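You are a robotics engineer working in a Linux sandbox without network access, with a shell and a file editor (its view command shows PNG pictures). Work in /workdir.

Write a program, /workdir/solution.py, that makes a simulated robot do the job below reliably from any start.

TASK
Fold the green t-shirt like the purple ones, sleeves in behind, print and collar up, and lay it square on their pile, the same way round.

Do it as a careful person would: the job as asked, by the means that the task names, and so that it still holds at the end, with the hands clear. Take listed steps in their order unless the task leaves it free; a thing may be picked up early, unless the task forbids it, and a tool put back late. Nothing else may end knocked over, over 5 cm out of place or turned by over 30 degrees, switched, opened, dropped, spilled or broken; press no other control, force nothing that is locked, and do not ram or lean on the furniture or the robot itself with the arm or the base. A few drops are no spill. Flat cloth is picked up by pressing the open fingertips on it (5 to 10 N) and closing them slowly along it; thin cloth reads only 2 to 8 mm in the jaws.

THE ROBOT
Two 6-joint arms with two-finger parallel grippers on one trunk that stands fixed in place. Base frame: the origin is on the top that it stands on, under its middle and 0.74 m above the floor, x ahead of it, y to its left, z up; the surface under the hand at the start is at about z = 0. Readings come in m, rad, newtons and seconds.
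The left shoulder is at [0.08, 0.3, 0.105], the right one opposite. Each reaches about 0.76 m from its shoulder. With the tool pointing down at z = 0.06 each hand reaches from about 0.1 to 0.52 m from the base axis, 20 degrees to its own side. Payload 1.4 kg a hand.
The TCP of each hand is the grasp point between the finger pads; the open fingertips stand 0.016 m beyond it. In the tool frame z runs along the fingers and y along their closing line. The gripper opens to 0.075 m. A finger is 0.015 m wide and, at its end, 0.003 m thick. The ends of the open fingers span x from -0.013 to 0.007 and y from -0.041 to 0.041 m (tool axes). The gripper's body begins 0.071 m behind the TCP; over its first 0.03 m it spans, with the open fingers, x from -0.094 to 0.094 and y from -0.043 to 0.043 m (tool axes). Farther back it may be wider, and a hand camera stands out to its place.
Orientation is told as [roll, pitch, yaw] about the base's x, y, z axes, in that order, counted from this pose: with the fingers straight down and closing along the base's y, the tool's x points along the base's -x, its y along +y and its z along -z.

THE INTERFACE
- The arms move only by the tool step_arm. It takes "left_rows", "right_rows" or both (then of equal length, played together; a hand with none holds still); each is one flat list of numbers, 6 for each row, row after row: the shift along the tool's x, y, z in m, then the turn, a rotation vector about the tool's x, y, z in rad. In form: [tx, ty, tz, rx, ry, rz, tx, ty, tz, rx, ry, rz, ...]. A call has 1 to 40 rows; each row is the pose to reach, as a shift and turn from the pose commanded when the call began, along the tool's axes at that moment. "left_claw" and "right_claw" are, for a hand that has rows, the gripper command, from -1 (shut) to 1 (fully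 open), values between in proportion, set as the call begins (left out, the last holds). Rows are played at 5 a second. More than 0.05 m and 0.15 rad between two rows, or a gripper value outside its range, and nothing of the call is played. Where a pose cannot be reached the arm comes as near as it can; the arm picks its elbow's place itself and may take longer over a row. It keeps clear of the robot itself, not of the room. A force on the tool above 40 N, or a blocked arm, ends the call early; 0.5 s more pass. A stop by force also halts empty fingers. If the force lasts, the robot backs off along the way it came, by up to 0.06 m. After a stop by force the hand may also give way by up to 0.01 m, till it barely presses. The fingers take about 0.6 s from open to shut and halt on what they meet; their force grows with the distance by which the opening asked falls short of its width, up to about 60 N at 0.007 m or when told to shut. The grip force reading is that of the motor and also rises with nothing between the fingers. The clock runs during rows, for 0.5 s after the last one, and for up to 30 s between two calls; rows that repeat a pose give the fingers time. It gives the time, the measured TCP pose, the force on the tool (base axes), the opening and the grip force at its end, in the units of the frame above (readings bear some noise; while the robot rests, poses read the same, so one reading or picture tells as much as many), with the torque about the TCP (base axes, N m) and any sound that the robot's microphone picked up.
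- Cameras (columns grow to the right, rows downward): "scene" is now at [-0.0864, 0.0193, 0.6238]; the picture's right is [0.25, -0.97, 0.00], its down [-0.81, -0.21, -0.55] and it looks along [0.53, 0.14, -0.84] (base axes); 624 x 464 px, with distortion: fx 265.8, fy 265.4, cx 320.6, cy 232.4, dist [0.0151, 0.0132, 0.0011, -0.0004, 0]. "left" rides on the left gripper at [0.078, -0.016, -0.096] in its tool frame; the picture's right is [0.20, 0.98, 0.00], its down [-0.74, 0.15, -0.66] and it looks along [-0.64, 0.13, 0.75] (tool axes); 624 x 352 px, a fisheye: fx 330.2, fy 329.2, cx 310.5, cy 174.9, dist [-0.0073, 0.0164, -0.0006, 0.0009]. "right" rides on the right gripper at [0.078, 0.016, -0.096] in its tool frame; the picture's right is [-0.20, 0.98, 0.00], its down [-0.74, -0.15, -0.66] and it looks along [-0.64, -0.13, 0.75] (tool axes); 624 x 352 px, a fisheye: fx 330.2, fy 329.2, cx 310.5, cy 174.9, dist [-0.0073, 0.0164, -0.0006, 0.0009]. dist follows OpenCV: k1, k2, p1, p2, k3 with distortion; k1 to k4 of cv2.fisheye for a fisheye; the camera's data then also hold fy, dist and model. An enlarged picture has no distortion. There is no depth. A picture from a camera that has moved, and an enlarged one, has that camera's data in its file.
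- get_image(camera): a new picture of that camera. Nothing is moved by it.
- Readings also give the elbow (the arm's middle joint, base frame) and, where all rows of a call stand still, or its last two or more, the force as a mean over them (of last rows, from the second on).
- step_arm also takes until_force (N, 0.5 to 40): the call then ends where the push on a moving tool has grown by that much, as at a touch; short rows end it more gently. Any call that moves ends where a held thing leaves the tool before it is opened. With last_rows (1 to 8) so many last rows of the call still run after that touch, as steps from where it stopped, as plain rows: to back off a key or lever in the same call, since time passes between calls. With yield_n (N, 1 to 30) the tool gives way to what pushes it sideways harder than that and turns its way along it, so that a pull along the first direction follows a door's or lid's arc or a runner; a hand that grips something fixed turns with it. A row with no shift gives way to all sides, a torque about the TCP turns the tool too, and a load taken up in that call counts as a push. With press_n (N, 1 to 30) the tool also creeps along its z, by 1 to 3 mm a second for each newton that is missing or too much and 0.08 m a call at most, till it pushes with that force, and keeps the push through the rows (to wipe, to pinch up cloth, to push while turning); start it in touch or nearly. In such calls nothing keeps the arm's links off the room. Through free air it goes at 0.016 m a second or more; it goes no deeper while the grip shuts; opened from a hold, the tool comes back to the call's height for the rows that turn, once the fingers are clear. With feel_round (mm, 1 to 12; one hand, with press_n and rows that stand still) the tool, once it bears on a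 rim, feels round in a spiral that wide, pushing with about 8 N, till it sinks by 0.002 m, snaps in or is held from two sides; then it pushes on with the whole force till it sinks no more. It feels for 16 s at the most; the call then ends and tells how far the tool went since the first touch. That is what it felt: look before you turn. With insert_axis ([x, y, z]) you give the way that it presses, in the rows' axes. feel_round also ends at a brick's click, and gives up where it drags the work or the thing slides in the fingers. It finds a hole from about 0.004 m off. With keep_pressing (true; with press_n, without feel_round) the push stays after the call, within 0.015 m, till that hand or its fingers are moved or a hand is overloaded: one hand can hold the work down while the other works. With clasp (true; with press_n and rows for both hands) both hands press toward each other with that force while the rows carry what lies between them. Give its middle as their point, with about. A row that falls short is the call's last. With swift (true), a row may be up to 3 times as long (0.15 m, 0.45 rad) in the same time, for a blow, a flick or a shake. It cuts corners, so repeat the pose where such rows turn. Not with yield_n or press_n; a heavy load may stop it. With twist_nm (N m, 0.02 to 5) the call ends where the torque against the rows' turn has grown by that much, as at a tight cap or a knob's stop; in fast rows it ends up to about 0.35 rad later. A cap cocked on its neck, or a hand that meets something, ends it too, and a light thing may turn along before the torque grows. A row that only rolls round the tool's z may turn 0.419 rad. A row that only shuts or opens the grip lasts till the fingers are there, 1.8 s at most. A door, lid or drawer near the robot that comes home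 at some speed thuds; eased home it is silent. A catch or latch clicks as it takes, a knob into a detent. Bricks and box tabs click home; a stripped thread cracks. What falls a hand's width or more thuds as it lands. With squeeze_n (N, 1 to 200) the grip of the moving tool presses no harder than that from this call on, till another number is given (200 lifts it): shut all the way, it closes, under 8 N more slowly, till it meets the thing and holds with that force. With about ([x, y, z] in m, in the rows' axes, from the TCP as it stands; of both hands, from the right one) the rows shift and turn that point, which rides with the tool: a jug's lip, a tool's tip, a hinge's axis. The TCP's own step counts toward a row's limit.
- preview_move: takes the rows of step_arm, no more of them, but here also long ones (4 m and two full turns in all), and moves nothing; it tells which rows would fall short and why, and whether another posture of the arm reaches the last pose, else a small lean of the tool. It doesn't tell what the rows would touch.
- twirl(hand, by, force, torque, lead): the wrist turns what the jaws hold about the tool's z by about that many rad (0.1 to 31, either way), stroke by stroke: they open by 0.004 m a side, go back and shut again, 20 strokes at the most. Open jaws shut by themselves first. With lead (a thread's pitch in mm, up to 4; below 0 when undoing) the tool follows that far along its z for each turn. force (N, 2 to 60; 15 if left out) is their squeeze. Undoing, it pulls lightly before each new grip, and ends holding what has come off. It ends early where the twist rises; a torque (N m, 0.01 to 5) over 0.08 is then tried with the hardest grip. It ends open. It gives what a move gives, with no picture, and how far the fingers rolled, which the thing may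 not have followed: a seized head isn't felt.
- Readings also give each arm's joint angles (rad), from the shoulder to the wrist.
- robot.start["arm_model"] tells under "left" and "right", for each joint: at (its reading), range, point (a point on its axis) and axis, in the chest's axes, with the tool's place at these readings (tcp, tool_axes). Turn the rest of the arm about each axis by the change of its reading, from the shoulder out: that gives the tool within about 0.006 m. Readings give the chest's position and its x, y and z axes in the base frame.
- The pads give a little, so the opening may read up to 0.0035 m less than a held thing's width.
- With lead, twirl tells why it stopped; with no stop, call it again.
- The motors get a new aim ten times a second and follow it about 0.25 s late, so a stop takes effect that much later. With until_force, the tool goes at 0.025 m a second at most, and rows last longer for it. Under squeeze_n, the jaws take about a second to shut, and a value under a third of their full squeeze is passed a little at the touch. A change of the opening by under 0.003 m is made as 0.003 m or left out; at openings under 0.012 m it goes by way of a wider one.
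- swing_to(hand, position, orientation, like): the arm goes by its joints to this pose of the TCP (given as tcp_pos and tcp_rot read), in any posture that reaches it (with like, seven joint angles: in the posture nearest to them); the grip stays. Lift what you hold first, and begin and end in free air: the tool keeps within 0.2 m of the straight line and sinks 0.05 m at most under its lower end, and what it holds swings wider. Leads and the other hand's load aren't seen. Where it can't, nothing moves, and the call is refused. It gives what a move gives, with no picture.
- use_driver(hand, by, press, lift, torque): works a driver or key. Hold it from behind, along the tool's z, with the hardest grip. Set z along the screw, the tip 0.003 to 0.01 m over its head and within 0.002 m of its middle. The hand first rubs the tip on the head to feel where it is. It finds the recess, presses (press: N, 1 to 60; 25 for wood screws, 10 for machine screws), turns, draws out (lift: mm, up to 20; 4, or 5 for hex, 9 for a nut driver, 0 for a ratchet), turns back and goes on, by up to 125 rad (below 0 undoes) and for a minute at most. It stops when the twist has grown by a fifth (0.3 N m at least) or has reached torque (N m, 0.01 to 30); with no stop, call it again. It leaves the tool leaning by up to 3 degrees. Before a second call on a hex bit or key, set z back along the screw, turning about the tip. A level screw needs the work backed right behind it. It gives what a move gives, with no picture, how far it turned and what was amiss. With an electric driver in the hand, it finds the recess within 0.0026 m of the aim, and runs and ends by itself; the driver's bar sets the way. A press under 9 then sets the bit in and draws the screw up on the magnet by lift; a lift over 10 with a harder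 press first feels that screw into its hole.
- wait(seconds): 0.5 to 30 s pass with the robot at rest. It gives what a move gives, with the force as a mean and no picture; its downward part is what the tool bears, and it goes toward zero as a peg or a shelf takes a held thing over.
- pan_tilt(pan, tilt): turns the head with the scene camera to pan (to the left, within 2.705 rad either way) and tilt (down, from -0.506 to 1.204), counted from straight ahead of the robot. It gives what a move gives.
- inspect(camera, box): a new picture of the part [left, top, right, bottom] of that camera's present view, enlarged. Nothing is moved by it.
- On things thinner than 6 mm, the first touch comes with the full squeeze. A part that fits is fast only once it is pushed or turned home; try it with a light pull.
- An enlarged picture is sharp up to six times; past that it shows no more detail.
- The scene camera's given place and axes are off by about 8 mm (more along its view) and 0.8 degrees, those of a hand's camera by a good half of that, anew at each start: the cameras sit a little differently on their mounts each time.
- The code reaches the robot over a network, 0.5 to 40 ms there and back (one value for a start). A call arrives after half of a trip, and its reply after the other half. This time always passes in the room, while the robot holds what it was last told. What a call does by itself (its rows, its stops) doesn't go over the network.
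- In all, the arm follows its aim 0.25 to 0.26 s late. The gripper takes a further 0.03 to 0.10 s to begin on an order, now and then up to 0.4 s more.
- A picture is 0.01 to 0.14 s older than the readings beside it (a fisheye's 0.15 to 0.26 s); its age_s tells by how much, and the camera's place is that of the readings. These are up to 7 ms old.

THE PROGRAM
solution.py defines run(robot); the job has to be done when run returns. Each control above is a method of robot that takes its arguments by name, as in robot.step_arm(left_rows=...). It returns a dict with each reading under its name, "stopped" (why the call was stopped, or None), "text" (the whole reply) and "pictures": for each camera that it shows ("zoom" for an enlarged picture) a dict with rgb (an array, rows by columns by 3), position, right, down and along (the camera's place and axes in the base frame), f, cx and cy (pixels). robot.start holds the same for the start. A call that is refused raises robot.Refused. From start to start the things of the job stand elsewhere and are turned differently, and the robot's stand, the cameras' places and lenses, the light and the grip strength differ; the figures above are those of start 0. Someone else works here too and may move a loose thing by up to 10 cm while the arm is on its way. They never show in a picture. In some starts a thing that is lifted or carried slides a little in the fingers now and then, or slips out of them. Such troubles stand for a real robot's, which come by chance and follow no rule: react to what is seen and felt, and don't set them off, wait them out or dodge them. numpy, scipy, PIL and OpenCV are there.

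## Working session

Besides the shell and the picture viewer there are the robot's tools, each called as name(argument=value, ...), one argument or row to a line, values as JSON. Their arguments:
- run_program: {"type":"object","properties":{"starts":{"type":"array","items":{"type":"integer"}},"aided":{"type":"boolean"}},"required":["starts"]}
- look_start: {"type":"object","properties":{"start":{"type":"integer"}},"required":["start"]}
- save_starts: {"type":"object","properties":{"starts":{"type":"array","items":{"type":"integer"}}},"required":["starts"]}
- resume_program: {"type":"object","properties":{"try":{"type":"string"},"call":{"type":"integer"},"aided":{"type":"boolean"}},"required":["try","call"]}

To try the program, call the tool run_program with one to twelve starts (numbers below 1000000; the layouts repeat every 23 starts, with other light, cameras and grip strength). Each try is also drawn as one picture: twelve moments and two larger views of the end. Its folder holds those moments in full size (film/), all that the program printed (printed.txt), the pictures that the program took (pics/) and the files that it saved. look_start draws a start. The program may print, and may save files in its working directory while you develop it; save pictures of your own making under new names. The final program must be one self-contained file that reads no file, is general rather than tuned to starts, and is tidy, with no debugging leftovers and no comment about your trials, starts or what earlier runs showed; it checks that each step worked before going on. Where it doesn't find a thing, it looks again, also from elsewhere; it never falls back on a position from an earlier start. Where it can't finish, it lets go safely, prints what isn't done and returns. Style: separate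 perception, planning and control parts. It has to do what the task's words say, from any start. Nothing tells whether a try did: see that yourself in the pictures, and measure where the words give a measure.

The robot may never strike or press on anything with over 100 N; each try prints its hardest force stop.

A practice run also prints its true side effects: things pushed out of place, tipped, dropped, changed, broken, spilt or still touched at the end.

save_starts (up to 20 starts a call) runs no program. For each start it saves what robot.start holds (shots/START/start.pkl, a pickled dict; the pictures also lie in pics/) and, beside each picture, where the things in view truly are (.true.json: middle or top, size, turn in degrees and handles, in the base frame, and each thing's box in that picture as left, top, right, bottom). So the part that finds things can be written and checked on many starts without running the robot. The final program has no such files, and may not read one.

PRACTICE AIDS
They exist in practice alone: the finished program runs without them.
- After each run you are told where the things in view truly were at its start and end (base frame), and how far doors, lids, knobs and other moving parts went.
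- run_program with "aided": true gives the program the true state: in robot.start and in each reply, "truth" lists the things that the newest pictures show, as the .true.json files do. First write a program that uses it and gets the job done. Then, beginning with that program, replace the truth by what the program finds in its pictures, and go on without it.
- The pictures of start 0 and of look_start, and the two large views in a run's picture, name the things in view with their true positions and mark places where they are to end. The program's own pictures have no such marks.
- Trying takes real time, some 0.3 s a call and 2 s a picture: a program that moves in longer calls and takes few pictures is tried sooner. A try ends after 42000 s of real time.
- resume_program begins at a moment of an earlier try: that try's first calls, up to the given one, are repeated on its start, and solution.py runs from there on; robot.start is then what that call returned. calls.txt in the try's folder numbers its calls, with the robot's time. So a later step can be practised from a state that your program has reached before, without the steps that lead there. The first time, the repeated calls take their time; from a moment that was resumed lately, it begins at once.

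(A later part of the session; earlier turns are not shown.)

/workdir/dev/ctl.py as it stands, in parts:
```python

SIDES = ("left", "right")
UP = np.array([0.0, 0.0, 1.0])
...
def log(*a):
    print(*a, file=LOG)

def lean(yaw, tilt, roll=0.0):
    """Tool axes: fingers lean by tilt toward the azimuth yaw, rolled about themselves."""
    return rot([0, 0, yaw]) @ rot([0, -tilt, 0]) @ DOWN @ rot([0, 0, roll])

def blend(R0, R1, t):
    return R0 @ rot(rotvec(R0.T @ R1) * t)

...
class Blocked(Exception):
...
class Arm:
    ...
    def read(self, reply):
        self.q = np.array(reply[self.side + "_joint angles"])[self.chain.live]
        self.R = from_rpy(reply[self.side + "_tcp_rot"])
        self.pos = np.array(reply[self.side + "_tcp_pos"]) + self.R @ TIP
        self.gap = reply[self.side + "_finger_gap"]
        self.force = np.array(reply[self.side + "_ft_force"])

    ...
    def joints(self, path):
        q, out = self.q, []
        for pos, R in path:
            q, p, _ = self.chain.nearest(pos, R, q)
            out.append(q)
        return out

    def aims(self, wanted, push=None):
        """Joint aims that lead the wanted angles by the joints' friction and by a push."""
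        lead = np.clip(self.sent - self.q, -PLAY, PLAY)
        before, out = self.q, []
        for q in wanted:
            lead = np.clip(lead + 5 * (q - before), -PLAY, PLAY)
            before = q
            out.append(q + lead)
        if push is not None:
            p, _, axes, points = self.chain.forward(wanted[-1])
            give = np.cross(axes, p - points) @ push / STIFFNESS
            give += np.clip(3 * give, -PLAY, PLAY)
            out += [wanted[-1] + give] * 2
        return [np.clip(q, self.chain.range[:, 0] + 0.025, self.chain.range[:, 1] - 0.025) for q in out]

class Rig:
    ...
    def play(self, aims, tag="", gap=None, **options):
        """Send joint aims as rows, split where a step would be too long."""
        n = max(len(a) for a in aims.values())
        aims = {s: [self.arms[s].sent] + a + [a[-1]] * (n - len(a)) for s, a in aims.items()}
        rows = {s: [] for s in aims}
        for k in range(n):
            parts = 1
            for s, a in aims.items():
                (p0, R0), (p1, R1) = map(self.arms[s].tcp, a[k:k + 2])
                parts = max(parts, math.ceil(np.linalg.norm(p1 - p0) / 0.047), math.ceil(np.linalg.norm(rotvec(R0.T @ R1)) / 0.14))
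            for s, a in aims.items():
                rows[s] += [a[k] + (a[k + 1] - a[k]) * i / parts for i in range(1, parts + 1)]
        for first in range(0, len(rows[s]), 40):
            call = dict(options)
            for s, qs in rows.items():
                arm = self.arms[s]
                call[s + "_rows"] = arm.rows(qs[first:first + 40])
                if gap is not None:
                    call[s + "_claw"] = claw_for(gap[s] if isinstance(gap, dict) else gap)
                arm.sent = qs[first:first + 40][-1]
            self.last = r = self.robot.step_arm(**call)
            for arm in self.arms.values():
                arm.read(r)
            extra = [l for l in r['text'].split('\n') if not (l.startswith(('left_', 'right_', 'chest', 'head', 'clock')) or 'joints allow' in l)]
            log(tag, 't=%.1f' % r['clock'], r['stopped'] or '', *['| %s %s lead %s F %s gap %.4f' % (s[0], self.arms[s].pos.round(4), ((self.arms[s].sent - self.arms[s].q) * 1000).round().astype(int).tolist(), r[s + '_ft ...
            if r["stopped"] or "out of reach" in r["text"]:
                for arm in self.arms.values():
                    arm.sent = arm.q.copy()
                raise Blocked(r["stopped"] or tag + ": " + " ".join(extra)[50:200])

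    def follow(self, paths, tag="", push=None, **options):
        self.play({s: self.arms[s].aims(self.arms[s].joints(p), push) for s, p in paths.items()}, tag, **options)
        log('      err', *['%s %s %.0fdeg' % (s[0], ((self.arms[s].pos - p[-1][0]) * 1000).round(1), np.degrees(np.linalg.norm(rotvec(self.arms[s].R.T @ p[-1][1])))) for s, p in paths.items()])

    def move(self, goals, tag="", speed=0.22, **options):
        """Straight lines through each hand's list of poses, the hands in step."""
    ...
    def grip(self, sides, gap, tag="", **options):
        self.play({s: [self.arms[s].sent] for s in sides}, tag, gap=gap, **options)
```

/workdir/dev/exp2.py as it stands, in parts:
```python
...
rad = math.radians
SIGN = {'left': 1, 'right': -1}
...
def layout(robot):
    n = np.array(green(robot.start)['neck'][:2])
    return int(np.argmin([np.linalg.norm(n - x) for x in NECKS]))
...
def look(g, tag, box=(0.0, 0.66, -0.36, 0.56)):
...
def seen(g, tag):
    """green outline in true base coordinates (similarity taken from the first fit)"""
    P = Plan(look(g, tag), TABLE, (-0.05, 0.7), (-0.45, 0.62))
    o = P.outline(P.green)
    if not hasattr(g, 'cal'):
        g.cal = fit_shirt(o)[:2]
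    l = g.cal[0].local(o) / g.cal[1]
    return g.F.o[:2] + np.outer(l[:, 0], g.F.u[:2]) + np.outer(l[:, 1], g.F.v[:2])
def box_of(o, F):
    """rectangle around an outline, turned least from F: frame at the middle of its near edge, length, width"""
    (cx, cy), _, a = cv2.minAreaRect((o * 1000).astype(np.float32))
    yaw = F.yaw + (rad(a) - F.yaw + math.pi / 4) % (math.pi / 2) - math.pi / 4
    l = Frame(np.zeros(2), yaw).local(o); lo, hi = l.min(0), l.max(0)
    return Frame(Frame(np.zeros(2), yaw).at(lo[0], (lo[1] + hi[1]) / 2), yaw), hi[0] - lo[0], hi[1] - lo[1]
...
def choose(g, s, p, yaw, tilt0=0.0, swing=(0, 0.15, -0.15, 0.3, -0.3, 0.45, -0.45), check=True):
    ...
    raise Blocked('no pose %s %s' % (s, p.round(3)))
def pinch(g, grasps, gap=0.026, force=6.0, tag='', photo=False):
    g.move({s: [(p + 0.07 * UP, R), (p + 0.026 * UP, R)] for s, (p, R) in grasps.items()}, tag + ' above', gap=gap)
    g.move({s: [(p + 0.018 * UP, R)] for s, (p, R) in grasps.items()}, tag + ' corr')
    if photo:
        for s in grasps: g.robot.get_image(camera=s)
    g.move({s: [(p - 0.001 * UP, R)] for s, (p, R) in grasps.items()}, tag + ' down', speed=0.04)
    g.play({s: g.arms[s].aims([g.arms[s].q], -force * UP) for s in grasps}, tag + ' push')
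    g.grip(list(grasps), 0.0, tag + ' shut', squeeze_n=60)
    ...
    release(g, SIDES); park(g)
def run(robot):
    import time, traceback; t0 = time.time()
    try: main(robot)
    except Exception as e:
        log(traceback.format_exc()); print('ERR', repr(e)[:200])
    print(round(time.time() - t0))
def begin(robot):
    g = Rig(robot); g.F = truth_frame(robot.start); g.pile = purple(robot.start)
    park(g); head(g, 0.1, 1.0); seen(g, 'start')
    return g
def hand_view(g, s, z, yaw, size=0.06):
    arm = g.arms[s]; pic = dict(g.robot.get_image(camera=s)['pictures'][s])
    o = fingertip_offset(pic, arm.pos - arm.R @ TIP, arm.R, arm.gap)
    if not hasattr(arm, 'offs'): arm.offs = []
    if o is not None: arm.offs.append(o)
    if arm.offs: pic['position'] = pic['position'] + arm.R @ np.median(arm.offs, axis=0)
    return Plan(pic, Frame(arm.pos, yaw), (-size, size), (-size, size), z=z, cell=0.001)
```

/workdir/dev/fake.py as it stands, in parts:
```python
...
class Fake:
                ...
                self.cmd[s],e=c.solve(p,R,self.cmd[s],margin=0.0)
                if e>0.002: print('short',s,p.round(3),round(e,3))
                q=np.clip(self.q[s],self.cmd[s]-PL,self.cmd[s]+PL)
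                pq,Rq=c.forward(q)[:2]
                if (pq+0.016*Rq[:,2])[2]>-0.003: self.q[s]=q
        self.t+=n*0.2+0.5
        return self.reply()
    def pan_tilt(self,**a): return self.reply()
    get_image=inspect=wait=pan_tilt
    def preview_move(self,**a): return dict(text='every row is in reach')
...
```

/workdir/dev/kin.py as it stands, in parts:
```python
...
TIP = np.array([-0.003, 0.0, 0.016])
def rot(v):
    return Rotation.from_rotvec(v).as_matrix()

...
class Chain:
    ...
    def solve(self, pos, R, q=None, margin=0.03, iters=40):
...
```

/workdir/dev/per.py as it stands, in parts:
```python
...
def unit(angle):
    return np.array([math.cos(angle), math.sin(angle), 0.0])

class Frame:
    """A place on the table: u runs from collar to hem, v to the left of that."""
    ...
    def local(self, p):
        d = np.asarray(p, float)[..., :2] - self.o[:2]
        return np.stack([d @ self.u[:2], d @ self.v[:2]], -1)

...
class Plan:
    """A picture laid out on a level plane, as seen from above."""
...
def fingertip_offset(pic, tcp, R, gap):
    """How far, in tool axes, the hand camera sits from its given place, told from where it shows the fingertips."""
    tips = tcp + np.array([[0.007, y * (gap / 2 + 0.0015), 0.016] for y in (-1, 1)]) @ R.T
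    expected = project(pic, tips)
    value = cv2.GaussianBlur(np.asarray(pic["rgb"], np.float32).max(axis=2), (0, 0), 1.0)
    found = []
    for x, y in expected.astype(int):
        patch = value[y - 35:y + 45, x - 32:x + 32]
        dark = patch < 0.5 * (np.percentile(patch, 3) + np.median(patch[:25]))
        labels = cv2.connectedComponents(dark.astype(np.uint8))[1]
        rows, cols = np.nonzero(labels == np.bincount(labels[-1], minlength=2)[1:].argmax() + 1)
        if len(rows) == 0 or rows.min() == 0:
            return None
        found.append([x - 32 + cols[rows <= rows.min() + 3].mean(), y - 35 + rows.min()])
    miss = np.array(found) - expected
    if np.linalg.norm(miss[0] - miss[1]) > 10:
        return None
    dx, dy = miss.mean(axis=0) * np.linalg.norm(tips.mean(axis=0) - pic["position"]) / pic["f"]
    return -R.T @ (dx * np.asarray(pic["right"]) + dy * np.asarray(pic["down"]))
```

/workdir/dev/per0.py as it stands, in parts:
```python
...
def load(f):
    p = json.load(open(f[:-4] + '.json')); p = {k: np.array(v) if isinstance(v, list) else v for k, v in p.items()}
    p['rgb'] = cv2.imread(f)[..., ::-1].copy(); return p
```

```bash
cd /workdir/dev; cat > a1.py <<'EOF'
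import json,glob,numpy as np
R=[dict(r,st=int(f.split('start')[1].split('/')[0])) for f in sorted(glob.glob('../runs/012_*/res.json')) for r in json.load(open(f))]
print(len(R)); A={k:np.array([r[k] for r in R]) for k in R[0]}; ok=A['got']>0.0004
A['tl']=A['tilt']>0.2
for k in('gap','out','force','inc','tl','slow','s','u','st'): print(k,[(float(v),'%d/%d'%(ok[A[k]==v].sum(),(A[k]==v).sum())) for v in np.unique(A[k])])
for a,b in(('inc','tl'),('out','tl'),('gap','tl'),('force','tl'),('inc','out')):
    print(a,b,[(float(v),float(w),'%d/%d'%(ok[(A[a]==v)&(A[b]==w)].sum(),((A[a]==v)&(A[b]==w)).sum())) for v in np.unique(A[a]) for w in np.unique(A[b])])
print('fails'); 
for r in R:
    if r['got']<=0.0004: print(' '.join('%s %.3g'%(k,r[k]) for k in('st','s','u','gap','out','out_seen','force','F','inc','inc_read','tilt','slow','z','moved')))
print(np.percentile(A['got'][ok],[5,25,50,75,95]))
EOF
python3 a1.py | cut -c1-220; cat ../runs/012*/log.txt | grep FAIL | cut -c1-100 | sort | uniq -c
```

```text
134
gap [(0.026, '38/64'), (0.045, '62/70')]
out [(-0.008, '43/48'), (0.008, '57/86')]
force [(6.0, '45/63'), (11.0, '55/71')]
inc [(-0.08, '15/30'), (0.0, '36/48'), (0.08, '49/56')]
tl [(0.0, '47/62'), (1.0, '53/72')]
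slow [(0.0, '66/91'), (1.0, '34/43')]
s [(-1.0, '49/66'), (1.0, '51/68')]
u [(0.245, '14/19'), (0.28, '18/19'), (0.315, '16/20'), (0.35, '15/18'), (0.385, '14/18'), (0.42, '12/20'), (0.455, '11/20')]
st [(0.0, '13/14'), (1.0, '11/14'), (2.0, '12/14'), (3.0, '12/14'), (4.0, '9/14'), (5.0, '11/13'), (6.0, '8/14'), (7.0, '6/14'), (8.0, '7/9'), (9.0, '11/14')]
inc tl [(-0.08, 0.0, '10/14'), (-0.08, 1.0, '5/16'), (0.0, 0.0, '12/20'), (0.0, 1.0, '24/28'), (0.08, 0.0, '25/28'), (0.08, 1.0, '24/28')]
out tl [(-0.008, 0.0, '20/22'), (-0.008, 1.0, '23/26'), (0.008, 0.0, '27/40'), (0.008, 1.0, '30/46')]
gap tl [(0.026, 0.0, '17/27'), (0.026, 1.0, '21/37'), (0.045, 0.0, '30/35'), (0.045, 1.0, '32/35')]
force tl [(6.0, 0.0, '24/31'), (6.0, 1.0, '21/32'), (11.0, 0.0, '23/31'), (11.0, 1.0, '32/40')]
inc out [(-0.08, -0.008, '7/7'), (-0.08, 0.008, '8/23'), (0.0, -0.008, '17/20'), (0.0, 0.008, '19/28'), (0.08, -0.008, '19/21'), (0.08, 0.008, '30/35')]
fails
st 0 s 1 u 0.455 gap 0.026 out 0.008 out_seen 0.008 force 6 F 9.5 inc 0.08 inc_read 0.0796 tilt 0.48 slow 0 z 0.00577 moved 0.00283
st 1 s -1 u 0.455 gap 0.026 out 0.008 out_seen 0.01 force 11 F 12 inc -0.08 inc_read -0.0768 tilt 0.48 slow 0 z 0.00659 moved -0.00444
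st 1 s 1 u 0.42 gap 0.026 out 0.008 out_seen 0.012 force 11 F 13.6 inc 0.08 inc_read 0.0703 tilt 0.48 slow 0 z 0.000713 moved -0.00023
st 1 s -1 u 0.35 gap 0.026 out 0.008 out_seen 0.01 force 11 F 17.3 inc 0.08 inc_read 0.0679 tilt 0 slow 0 z 0.000537 moved -0.00394
st 2 s 1 u 0.455 gap 0.026 out 0.008 out_seen 0.007 force 6 F 8 inc -0.08 inc_read -0.0751 tilt 0.32 slow 1 z 0.00424 moved -0.00386
st 2 s 1 u 0.42 gap 0.026 out 0.008 out_seen 0.011 force 6 F 8.2 inc 0 inc_read -0.00693 tilt 0.16 slow 0 z 0.00219 moved -0.00181
st 3 s 1 u 0.455 gap 0.026 out 0.008 out_seen 0.006 force 6 F 5.5 inc -0.08 inc_read -0.077 tilt 0.24 slow 0 z 0.0035 moved -0.00266
st 3 s 1 u 0.245 gap 0.026 out -0.008 out_seen -0.047 force 6 F 8.7 inc 0 inc_read 0.00792 tilt 0.48 slow 0 z 0.00424 moved -0.00333
st 4 s 1 u 0.455 gap 0.026 out 0.008 out_seen 0.01 force 6 F 11.9 inc -0.08 inc_read -0.0799 tilt 0.24 slow 1 z 0.00552 moved -0.004
st 4 s -1 u 0.455 gap 0.026 out 0.008 out_seen 0.009 force 11 F 14.1 inc 0 inc_read 0.00447 tilt 0.48 slow 0 z -0.00225 moved -0.00708
st 4 s 1 u 0.42 gap 0.026 out 0.008 out_seen 0.01 force 6 F 9.3 inc -0.08 inc_read -0.0722 tilt 0.48 slow 0 z 0.0103 moved -0.00209
st 4 s 1 u 0.385 gap 0.026 out 0.008 out_seen 0.008 force 6 F 8.8 inc 0.08 inc_read 0.0868 tilt 0.48 slow 0 z 0.00945 moved -0.00357
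st 4 s -1 u 0.245 gap 0.026 out 0.008 out_seen 0.01 force 6 F 4.1 inc -0.08 inc_read -0.0789 tilt 0 slow 1 z 0.00611 moved 1.68e-05
st 5 s -1 u 0.42 gap 0.045 out 0.008 out_seen 0.0215 force 6 F 12.7 inc -0.08 inc_read -0.0809 tilt 0.16 slow 1 z 0.00941 moved -0.0062
st 5 s 1 u 0.315 gap 0.026 out -0.008 out_seen -0.015 force 6 F 4.2 inc 0.08 inc_read 0.066 tilt 0.48 slow 0 z 0.00094 moved 0.00113
st 6 s 1 u 0.455 gap 0.026 out 0.008 out_seen 0.009 force 11 F 13.9 inc -0.08 inc_read -0.0776 tilt 0.48 slow 1 z 0.000708 moved -0.00658
st 6 s -1 u 0.455 gap 0.026 out 0.008 out_seen 0.011 force 6 F 9.4 inc -0.08 inc_read -0.074 tilt 0.48 slow 0 z 0.00934 moved -0.00228
st 6 s -1 u 0.42 gap 0.026 out -0.008 out_seen -0.002 force 6 F 8.9 inc 0 inc_read -0.016 tilt 1.49e-08 slow 1 z -0.000363 moved -0.0014
st 6 s -1 u 0.385 gap 0.026 out 0.008 out_seen 0.009 force 11 F 15.2 inc -0.08 inc_read -0.0819 tilt 1.49e-08 slow 0 z -0.000173 moved -0.00438
st 6 s -1 u 0.35 gap 0.026 out 0.008 out_seen 0.008 force 11 F 14.3 inc 0 inc_read -0.009 tilt 1.49e-08 slow 0 z -0.00082 moved -0.00428
st 6 s -1 u 0.315 gap 0.026 out 0.008 out_seen 0.009 force 11 F 14.9 inc -0.08 inc_read -0.0689 tilt 0.48 slow 0 z 0.00931 moved -0.00611
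st 7 s 1 u 0.42 gap 0.026 out 0.008 out_seen 0.018 force 6 F 9.1 inc 0 inc_read -0.026 tilt 0 slow 1 z 0.00111 moved -0.00155
st 7 s 1 u 0.385 gap 0.026 out 0.008 out_seen 0.011 force 11 F 9.9 inc -0.08 inc_read -0.082 tilt 0.48 slow 0 z 0.00611 moved -0.00278
st 7 s -1 u 0.35 gap 0.045 out 0.008 out_seen 0.0415 force 11 F 31 inc 0.08 inc_read 0.0259 tilt 0 slow 0 z -0.00447 moved 0.00515
st 7 s 1 u 0.315 gap 0.026 out 0.008 out_seen 0.012 force 11 F 11.6 inc 0 inc_read -0.028 tilt 0 slow 1 z 0.000244 moved -0.00281
st 7 s -1 u 0.315 gap 0.045 out -0.008 out_seen 0.0225 force 6 F 33.6 inc 0 inc_read -0.147 tilt 0.48 slow 0 z 0.00373 moved -0.0213
st 7 s -1 u 0.28 gap 0.045 out 0.008 out_seen 0.0435 force 11 F 33.6 inc 0 inc_read -0.0958 tilt 0 slow 0 z -0.00509 moved -0.0207
st 7 s 1 u 0.245 gap 0.045 out 0.008 out_seen -0.0105 force 6 F 4.1 inc 0 inc_read -0.0162 tilt 0.48 slow 0 z 0.00577 moved -0.00445
st 7 s -1 u 0.245 gap 0.045 out -0.008 out_seen -0.0095 force 11 F 36 inc 0.08 inc_read -0.0659 tilt 0 slow 0 z -0.00495 moved -0.0156
st 8 s -1 u 0.455 gap 0.026 out 0.008 out_seen 0.008 force 11 F 12.5 inc 0 inc_read -0.00494 tilt 0.16 slow 0 z 0.00136 moved -0.00334
st 8 s -1 u 0.42 gap 0.026 out 0.008 out_seen 0.008 force 11 F 13.4 inc -0.08 inc_read -0.0725 tilt 0.48 slow 0 z 0.00737 moved -0.00497
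st 9 s 1 u 0.42 gap 0.026 out 0.008 out_seen 0.005 force 6 F 8.2 inc -0.08 inc_read -0.0757 tilt 0.08 slow 0 z 0.00694 moved -0.00333
st 9 s -1 u 0.385 gap 0.045 out 0.008 out_seen 0.0065 force 11 F 13.5 inc -0.08 inc_read -0.0727 tilt 0.48 slow 0 z 0.00392 moved -0.00768
st 9 s 1 u 0.245 gap 0.045 out 0.008 out_seen -0.0025 force 6 F 13.6 inc 0 inc_read -0.005 tilt 0 slow 1 z 0.00285 moved -0.00775
[0.0018   0.002    0.0025   0.003025 0.004005]
      2 FAIL Blocked("open: arm can: row 1 (row 1: the arm can't take that pose from this posture; short by 
      1 FAIL Blocked("open: rm can: row 1 (row 1: the arm can't take that pose from this posture; short by 0
      1 FAIL Blocked('stopped in row 4 (right hand): the force on the tool passed its limit at 41 N (the rea
      5 FAIL ValueError('math domain error')
```

```bash
cd /workdir/dev; cat > tv2.py <<'EOF'
"""crops of top views: tv2.py cols scale x0,x1,y0,y1 run/start:idx ..."""
EOF
python3 tv.py 4 0.005 0.28,0.63,-0.22,0.22 1.0 011/0:1,2 011/4:1,2 011/7:1,2 011/9:3,4
```

```text
(no output)
```

View /workdir/pics/m.png

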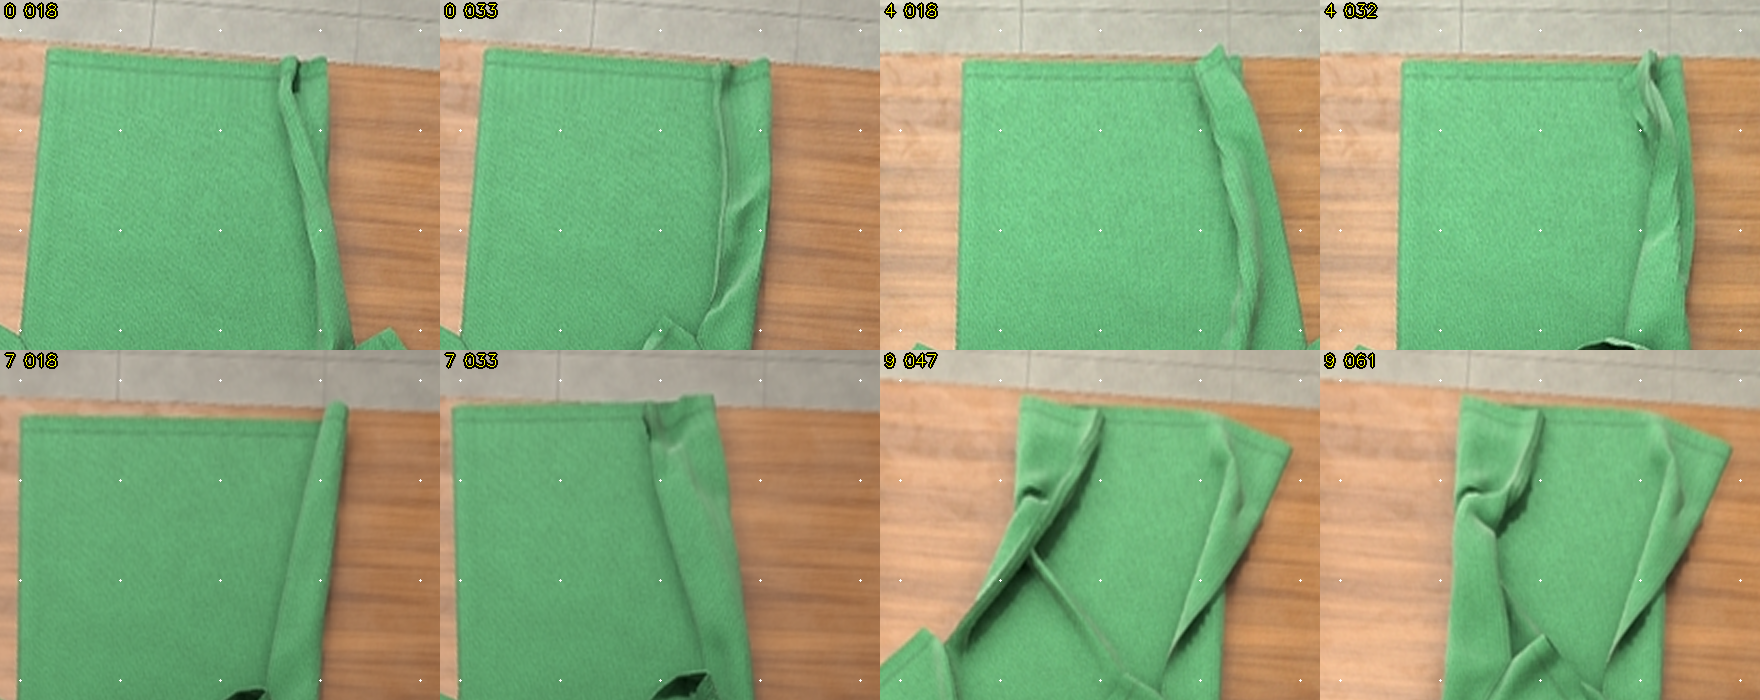

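```bash
cd /workdir/dev; python3 - <<'EOF'
s=open('ctl.py').read()
old=s[s.index('            if r["stopped"] or "out of reach"'):s.index('    def follow(')]
new='''            short = max(map(float, re.findall(r"short by ([0-9.]+) m", r["text"])), default=0.0)
            if r["stopped"] or short > 0.006:
                for s in aims:
                    self.arms[s].sent = self.arms[s].q.copy()
                raise Blocked(r["stopped"] or tag + ": " + " ".join(extra)[50:200])

'''
s=s.replace(old,new).replace('SIDES = (','import re\nSIDES = (')
s=s.replace('''    def aims(self, wanted, push=None):''','''    def aims(self, wanted, push=None, hold=2):''').replace("[wanted[-1] + give] * 2","[wanted[-1] + give] * hold")
open('ctl.py','w').write(s)
s=open('exp2.py').read()
a=s.index('def pinch('); b=s.index('def run(robot)')
s=s[:a]+'''class Grasp:
    """corner: where it is thought to be; normals: azimuths of its two edges; inner: the inner finger's place from the corner; out: azimuth toward the outer finger"""
    def __init__(self, corner, normals, inner, out, R, gap=0.036, thick=0.002, dip=0.07):
        self.corner, self.normals, self.inner, self.gap, self.thick = np.array(corner, float), normals, inner, gap, thick
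        n = R[:, 1] * [1, 1, 0]; n /= np.linalg.norm(n); self.n = n * np.sign(n @ unit(out))
        self.R = rot(dip * np.cross(UP, self.n)) @ R
    def centre(self):
        return self.corner + self.inner + self.n * self.gap / 2
def find_corner(g, s, G, z, size=0.05):
    arm = g.arms[s]; pic = dict(g.robot.get_image(camera=s)['pictures'][s])
    o = fingertip_offset(pic, arm.pos - arm.R @ TIP, arm.R, arm.gap)
    if not hasattr(arm, 'offs'): arm.offs = []
    if o is not None: arm.offs.append(o)
    if arm.offs: pic['position'] = pic['position'] + arm.R @ np.median(arm.offs, axis=0)
    P = Plan(pic, Frame(G.corner, 0.0), (-size, size), (-size, size), z=z + G.thick, cell=0.001)
    N = np.array([unit(a)[:2] for a in G.normals]); pts = np.stack([P.U, P.V], -1)[P.green & (np.hypot(P.U, P.V) < size)]
    if len(pts) < 200: log('NO GREEN'); return G.corner
    if len(N) == 1:
        t = pts @ [-N[0, 1], N[0, 0]]; d = N[0] * np.percentile((pts @ N[0])[abs(t) < 0.03], 99.5)
    else:
        d = np.linalg.solve(N, np.sort(pts @ N.T, axis=0)[-12])
    log('corner', s, 'off', (d * 1000).round())
    return G.corner + np.r_[d, 0]
def pinch(g, grasps, force=6.0, tag=''):
    gaps = {s: G.gap for s, G in grasps.items()}
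    g.move({s: [(G.centre() + 0.07 * UP, G.R), (G.centre() + (0.028 + G.thick) * UP, G.R)] for s, G in grasps.items()}, tag + ' above', gap=gaps, squeeze_n=200)
    for s, G in grasps.items(): G.corner = find_corner(g, s, G, G.corner[2] + 0.002)
    todo = dict(grasps)
    for attempt in range(2):
        g.move({s: [(G.centre() + (0.02 + G.thick) * UP, G.R)] for s, G in todo.items()}, tag + ' corr')
        g.move({s: [(G.centre() + 0.001 * UP, G.R)] for s, G in todo.items()}, tag + ' down', speed=0.028)
        g.play({s: g.arms[s].aims([g.arms[s].q], -force * UP) for s in todo}, tag + ' push')
        if attempt: break
        for s, G in list(todo.items()):
            arm = g.arms[s]; G.corner = find_corner(g, s, G, arm.pos[2] - 0.01 * abs(arm.R[2, 0]))
            e = (G.centre() - arm.pos) * [1, 1, 0]
            if abs(e @ G.n) < 0.005 and np.linalg.norm(e) < 0.009: del todo[s]
        if not todo: break
        g.move({s: [(g.arms[s].pos + 0.018 * UP, G.R)] for s, G in todo.items()}, tag + ' again')
    aims = {}
    for s, G in grasps.items():
        a = g.arms[s]; aims[s] = a.aims(a.joints([(a.pos - G.n * G.gap / 2, G.R)]), -force * UP, 4)[1:]
        G.before = a.pos.copy()
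    g.play(aims, tag + ' shut', gap=0.0, squeeze_n=60)
    log('PINCH', tag, *['%s gap %.4f moved %.0f' % (s, g.arms[s].gap, 1000 * (G.before - g.arms[s].pos) @ G.n) for s, G in grasps.items()])
    if min(g.arms[s].gap for s in grasps) < 0.0005: raise Blocked('empty ' + tag)
def pose(yaw, tilt, roll):
    return np.array([yaw, tilt, roll], float)
def curve(starts, ends, height, power, n, part=(0.0, 1.0)):
    """starts, ends: side -> point; returns side -> points"""
    out = {s: [] for s in ends}
    for t in np.linspace(*part, n + 1)[1:]:
        c = math.cos(math.pi * t); sn = max(0.0, math.sin(math.pi * t)); k = (abs(c) ** power + sn ** power) ** (-1 / power)
        for s in ends: out[s].append(starts[s] + (ends[s] - starts[s]) * (1 - k * c) / 2 + height * k * sn * UP)
    return out
def track(g, points, turns, tag):
    """points: side -> list; turns: side -> list of orientations spread evenly along it"""
    paths = {}
    for s, ps in points.items():
        Rs = [g.arms[s].R] + turns[s]; paths[s] = []
        for i, p in enumerate(ps):
            x = (i + 1) / len(ps) * (len(Rs) - 1); k = min(int(x), len(Rs) - 2)
            paths[s].append((p, blend(Rs[k], Rs[k + 1], x - k)))
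    g.follow(paths, tag)
def arch(g, ends, height, power, tag, step=0.025, land=0.012):
    n = 2 * max(4, int(max(np.linalg.norm(p - g.arms[s].pos) for s, (p, R) in ends.items()) * 0.75 / step))
    pts = curve({s: g.arms[s].pos for s in ends}, {s: p + land * UP for s, (p, R) in ends.items()}, height - land / 2, power, n)
    for s in pts: pts[s] += [pts[s][-1] - land * k / 3 * UP for k in (0, 1, 2, 3)]
    track(g, pts, {s: [R] for s, (p, R) in ends.items()}, tag)
def release(g, sweeps, gap=0.03, tag=''):
    g.grip(list(sweeps), gap, tag + ' open', squeeze_n=200)
    g.move({s: [(g.arms[s].pos + d + 0.003 * UP, g.arms[s].R), (g.arms[s].pos + 1.3 * d + 0.035 * UP, g.arms[s].R), (g.arms[s].pos + 1.3 * d + 0.08 * UP, g.arms[s].R)] for s, d in sweeps.items()}, tag + ' up', speed=0.12)
PARK = {'left': (np.array([0.34, 0.40, 0.14]), lean(0.3, 0.25)), 'right': (np.array([0.33, -0.38, 0.12]), lean(-0.25, 0.2))}
def park(g, sides=SIDES):
    g.move({s: [PARK[s]] for s in sides}, 'park')
HALF = 0.1075
def fold_sleeve(g, s, V, first):
    F, sg, D = g.F, SIGN[s], V['D']
    c = np.array(g.truth['own_corners'][3 if sg > 0 else 2]); c[2] = 0
    inner = 0.005 * F.u - sg * D * F.v
    G = Grasp(c, (F.yaw + sg * rad(58), F.yaw + sg * rad(150)), inner, F.yaw + sg * math.pi / 2, choose(g, s, c + inner + sg * 0.018 * F.v, F.yaw, -0.1), V['gap'])
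    pinch(g, {s: G}, tag='sleeve')
    d = 0.285 - D - HALF
    p1 = g.arms[s].pos - sg * (2 * d - V['slack']) * F.v + (0.008 if first else 0.014) * UP
    arch(g, {s: (p1, lean(F.yaw, 0))}, d, V['power'], 'sleeve')
    release(g, {s: -sg * V['sweep'] * F.v}); park(g, [s]); look(g, 'sleeve ' + s)
def strip_axis(o, F):
    l = F.local(o); us = np.arange(0.04, 0.30, 0.02)
    e = np.array([(lambda v: (v.min(), v.max()))(l[abs(l[:, 0] - u) < 0.005, 1]) for u in us])
    k, b = np.polyfit(us, e.mean(1), 1)
    S = Frame(F.at(0, b), F.yaw + math.atan(k)); l = S.local(o)
    return Frame(S.at(l[abs(l[:, 1]) < 0.015, 0].min(), 0), S.yaw), np.diff(e).mean()
def widths(o, S, top=0.48):
    l = S.local(o); out = []
    for u in np.arange(0.04, top, 0.06):
        v = l[abs(l[:, 0] - u) < 0.005, 1]; out.append((round(v.max() * 1000), round(v.min() * 1000)) if len(v) else None)
    return out
def fold_hem(g, s, V):
    o = seen(g, 'before hem'); S, W = strip_axis(o, g.F); sg = SIGN[s]; l = S.local(o); D = V['hD']
    log('STRIP', round(W, 3), widths(o, S))
    c = S.at(*l[np.argmax(l @ [0.35, sg])])
    inner = -0.008 * S.u - sg * D * S.v
    G = Grasp(c, (S.yaw + sg * rad(20), S.yaw + sg * rad(115)), inner, S.yaw + sg * math.pi / 2, choose(g, s, c + inner + sg * 0.018 * S.v, S.yaw, 0.3), V['gap'])
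    pinch(g, {s: G}, tag='hem')
    err = G.corner - c; d = 0.1825 - 0.9 * D - HALF
    p1 = S.at(0.484 - 0.02, sg * (HALF - d + 0.004 - V['over'])) + err; p1[2] = g.arms[s].pos[2] + 0.006
    arch(g, {s: (p1, choose(g, s, p1, S.yaw, 0.3, check=False))}, d + V['high'], V['power'], 'hem')
    release(g, {s: -sg * V['sweep'] * S.v}); park(g, [s])
def half_fold(g, V):
    o = seen(g, 'strip'); S, W = strip_axis(o, g.F); l = S.local(o); gr = {}; c0 = {}
    log('STRIP', round(W, 3), widths(o, S))
    for s, sg in SIGN.items():
        m = l[(l[:, 0] > 0.43) & (sg * l[:, 1] > 0.03)]
        c0[s] = c = S.at(np.percentile(m[:, 0], 70), sg * (sg * m[:, 1]).max())
        inner = -V['bu'] * S.u - sg * V['bD'] * S.v
        gr[s] = Grasp(c, (S.yaw, S.yaw + sg * math.pi / 2), inner, S.yaw + sg * math.pi / 2, choose(g, s, c + inner + sg * 0.02 * S.v, S.yaw - sg * V['byaw'], 0.3), V['bgap'], 0.005)
    pinch(g, gr, tag='half')
    at = {s: g.arms[s].pos.copy() for s in SIDES}; mid = (at['left'] + at['right']) / 2; w = np.linalg.norm(at['left'] - at['right']) / 2
    d = (0.484 - 2 * V['bu']) / 2; out = V['drag']
    pts = curve(at, {s: p - 2 * d * S.u + 2 * out * S.u for s, p in at.items()}, d + 0.01, V['bpower'], 12, (0, 0.5))
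    track(g, pts, {s: [lean(S.yaw - sg * 0.55, 0.55, sg * V['broll'] * 0.35)] for s, sg in SIGN.items()}, 'raise')
    o = seen(g, 'raised'); neck = np.array(g.truth['neck']); log('neck moved', S.local(neck).round(3))
    end = neck + (V['bu'] - 0.004) * S.u + np.mean([gr[s].corner - c0[s] for s in SIDES], axis=0) * 0.5; end[2] = 0.024
    at = {s: g.arms[s].pos.copy() for s in SIDES}; pts = {}
    for s, sg in SIGN.items():
        e = end + sg * w * S.v; h = at[s][2] - end[2]; top = at[s] - h * UP
        pts[s] = curve({s: 2 * top - e}, {s: e + 0.01 * UP}, h - 0.005, V['bpower'], 12, (0.5, 1))[s]; pts[s] += [e + 0.005 * UP, e]
    track(g, pts, {s: [lean(S.yaw - sg * 0.8, 0.3, sg * V['broll'])] for s, sg in SIGN.items()}, 'lay')
    look(g, 'laid')
    release(g, {s: sg * V['bsweep'] * S.v for s, sg in SIGN.items()}); park(g)
'''+s[b:s.index('def hand_view')]
open('exp2.py','w').write(s)
EOF
cat > e8.py <<'EOF'
def packet(g, tag):
    o = seen(g, tag); S, L, W = box_of(o, g.F); log('PACKET', tag, S.o.round(3), round(math.degrees(S.yaw), 1), round(L, 3), round(W, 3), widths(o, S, L))
    return o, S, L, W
def one_hand(g, V):
    o, S, L, W = packet(g, 'packet'); s = 'left'; far = V['next'] == 'fold'
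    l = S.local(o); mid = l[abs(l[:, 1]) < 0.015, 0]; k = 1 if far else -1; a = S.yaw + (0 if far else math.pi)
    c = S.at(mid.max() if far else mid.min(), 0)
    R = choose(g, s, c, S.yaw - math.pi / 2, 0.0)
    pinch(g, {s: Grasp(c, (a,), -k * 0.04 * S.u, a, R, 0.05, 0.008)}, tag='one')
    g.move({s: [(S.at(L / 2, 0.0, 0.26), lean(-0.9, 0.7))]}, 'lift', speed=0.12)
    look(g, 'hang')
    g.move({s: [(S.at(L / 2, 0, 0.2), lean(-0.9, 0.6)), (S.at(-0.03 if far else L + 0.03, 0, 0.025), lean(S.yaw - math.pi / 2, 0.2))]}, 'lay', speed=0.12)
    release(g, {s: -k * 0.03 * S.u}, 0.04); park(g); packet(g, 'end')
def page_turn(g, V):
    o, S, L, W = packet(g, 'packet'); D = 0.035; gr = {}; P = g.pile
    for s, k in (('left', 1), ('right', -1)):
        c = S.at(L if k > 0 else 0.01, -W / 2); inner = -k * 0.022 * S.u + D * S.v
        R = choose(g, s, c + inner - 0.02 * S.v, S.yaw - k * 0.35, 0.4)
        gr[s] = Grasp(c, (S.yaw + (0 if k > 0 else math.pi), S.yaw - math.pi / 2), inner, S.yaw - math.pi / 2, R, 0.046, 0.008)
    pinch(g, gr, tag='page')
    at = {s: g.arms[s].pos.copy() for s in SIDES}; d = W - D; half = np.linalg.norm(at['left'] - at['right']) / 2
    if V['next'] == 'page':
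        pts = curve(at, at, d + 0.02, 1.2, 10, (0, 0.5)); 
        track(g, pts, {'left': [lean(-0.5, 0.8, -0.3)], 'right': [lean(0.5, 0.5, 0.3)]}, 'raise'); look(g, 'hang')
        g.move({s: [(at[s] + (d + 0.02) * S.v + 0.025 * UP, lean(-0.1, 0.4) if s == 'left' else lean(0.3, 0.3, 0.3))] for s in SIDES}, 'lay', speed=0.12)
        release(g, {s: 0.03 * S.v for s in SIDES}, 0.04)
    else:
        pts = curve(at, {s: p + 2 * d * S.v for s, p in at.items()}, d + 0.01, 1.3, 10, (0, 0.5))
        track(g, pts, {'left': [lean(-0.3, 0.6, -0.2)], 'right': [lean(0.8, 0.6, 0.6)]}, 'raise'); look(g, 'hang')
        v = next(v for v in np.arange(0.07, -0.12, -0.005) if np.linalg.norm(P.at(-half, v)[:2] - [0.06, -0.3]) < 0.70); log('v', v)
        g.move({'left': [(P.at(half, v - 0.03, 0.11), lean(P.yaw, 0.5)), (P.at(half, v, 0.065), lean(P.yaw, 0.5))], 'right': [(P.at(-half, v - 0.03, 0.11), lean(1.1, 0.9, 1.2)), (P.at(-half, v, 0.065), lean(1.15, 1.0, 1.4))]}, 'lay', speed=0.12)
        look(g, 'laid')
        release(g, {'left': 0.02 * P.v, 'right': 0 * P.v}, 0.04)
    park(g); packet(g, 'end')
def main(robot):
    k = layout(robot); g = begin(robot)
    V = dict(gap=0.036, D=0.03, slack=0.004, power=1.4, sweep=0.025 * (k % 2), hD=0.028, over=(0.0, 0.012, 0.024)[k % 3], high=0.0, bu=0.02, bD=0.03, bgap=0.04, byaw=0.3, drag=0.14, bpower=1.3,
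             broll=(1.7, 1.7, 1.7, 0.8)[k % 4], bsweep=0.02 * (k // 2 % 2), next={0: 'fold', 1: 'collar', 2: 'page', 3: 'page', 4: 'pile', 5: 'pile', 6: 'fold', 7: 'collar', 8: 'page', 9: 'pile', 11: 'pile', 12: 'page'}[k])
    log(k, V)
    for s in ('right', 'left'): fold_sleeve(g, s, V, s == 'right')
    for s in ('right', 'left'): fold_hem(g, s, V)
    half_fold(g, V)
    (one_hand if V['next'] in ('fold', 'collar') else page_turn)(g, V)
EOF
sed -i 's/    get_image=inspect=wait=pan_tilt/    get_image=inspect=wait=pan_tilt/' fake.py
python3 - <<'EOF'
s=open('/workdir/dev/per.py').read()
s=s.replace("        dark = patch <","        if patch.shape != (80, 64):\n            return None\n        dark = patch <")
open('/workdir/dev/per.py','w').write(s)
EOF
cat kin.py ctl.py per.py exp2.py e8.py > ../solution.py; python3 fake.py 0 2 4; grep -E "choose|Error|File|PACK" /tmp/log.txt | cut -c1-150 ; grep -A1 -E "^(raise|lay)" /tmp/log.txt | grep err; python3 -c "
from kin import *
exec(open('ctl.py').read().replace('\"log.txt\"','\"/tmp/x\"'))
print(lean(0,0,0.5)[:,1], lean(0.5,0,0)[:,1])"
```

```text
2
0 sim time 117.3
ERR Blocked('no pose left [ 0.538 -0.303  0.   ]')
3
2 sim time 84.10000000000001
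ERR Blocked('no pose left [ 0.543 -0.303  0.   ]')
3
4 sim time 87.7
choose right [ 0.181 -0.296  0.   ] d 0.00 tilt -0.08
choose left [0.186 0.229 0.   ] d 0.00 tilt -0.08
choose right [ 0.552 -0.207  0.   ] d 0.00 tilt 0.32
choose right [ 0.543 -0.085  0.008] d 0.00 tilt 0.32
choose left [0.555 0.133 0.   ] d 0.00 tilt 0.32
choose left [0.546 0.021 0.007] d 0.00 tilt 0.48
choose left [0.547 0.134 0.   ] d 0.00 tilt 0.32
choose right [ 0.544 -0.209  0.   ] d 0.00 tilt 0.32
PACKET packet [ 0.064 -0.034  0.   ] -0.3 0.502 0.564 [(158, -157), (261, -263), (264, -264), (226, -226), (183, -181), (182, -182), (181, -182), (180
  File "/workdir/solution.py", line 517, in run
  File "/workdir/solution.py", line 567, in main
  File "/workdir/solution.py", line 542, in page_turn
    R = choose(g, s, c + inner - 0.02 * S.v, S.yaw - k * 0.35, 0.4)
  File "/workdir/solution.py", line 384, in choose
      err l [-1.6  0.5 -0.7] 0deg r [-0.7  0.6  0.6] 0deg
      err l [-0.1  0.1 -0.6] 0deg r [-0.4  0.3  0.1] 0deg
[0.47942554 0.87758256 0.        ] [-0.47942554  0.87758256  0.        ]
```

```bash
cd /workdir/dev; cat kin.py ctl.py per.py exp2.py e8.py > ../solution.py; python3 -c "import ast;ast.parse(open('../solution.py').read())"; ls ../runs | tail -1
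```

```text
012_start9
```

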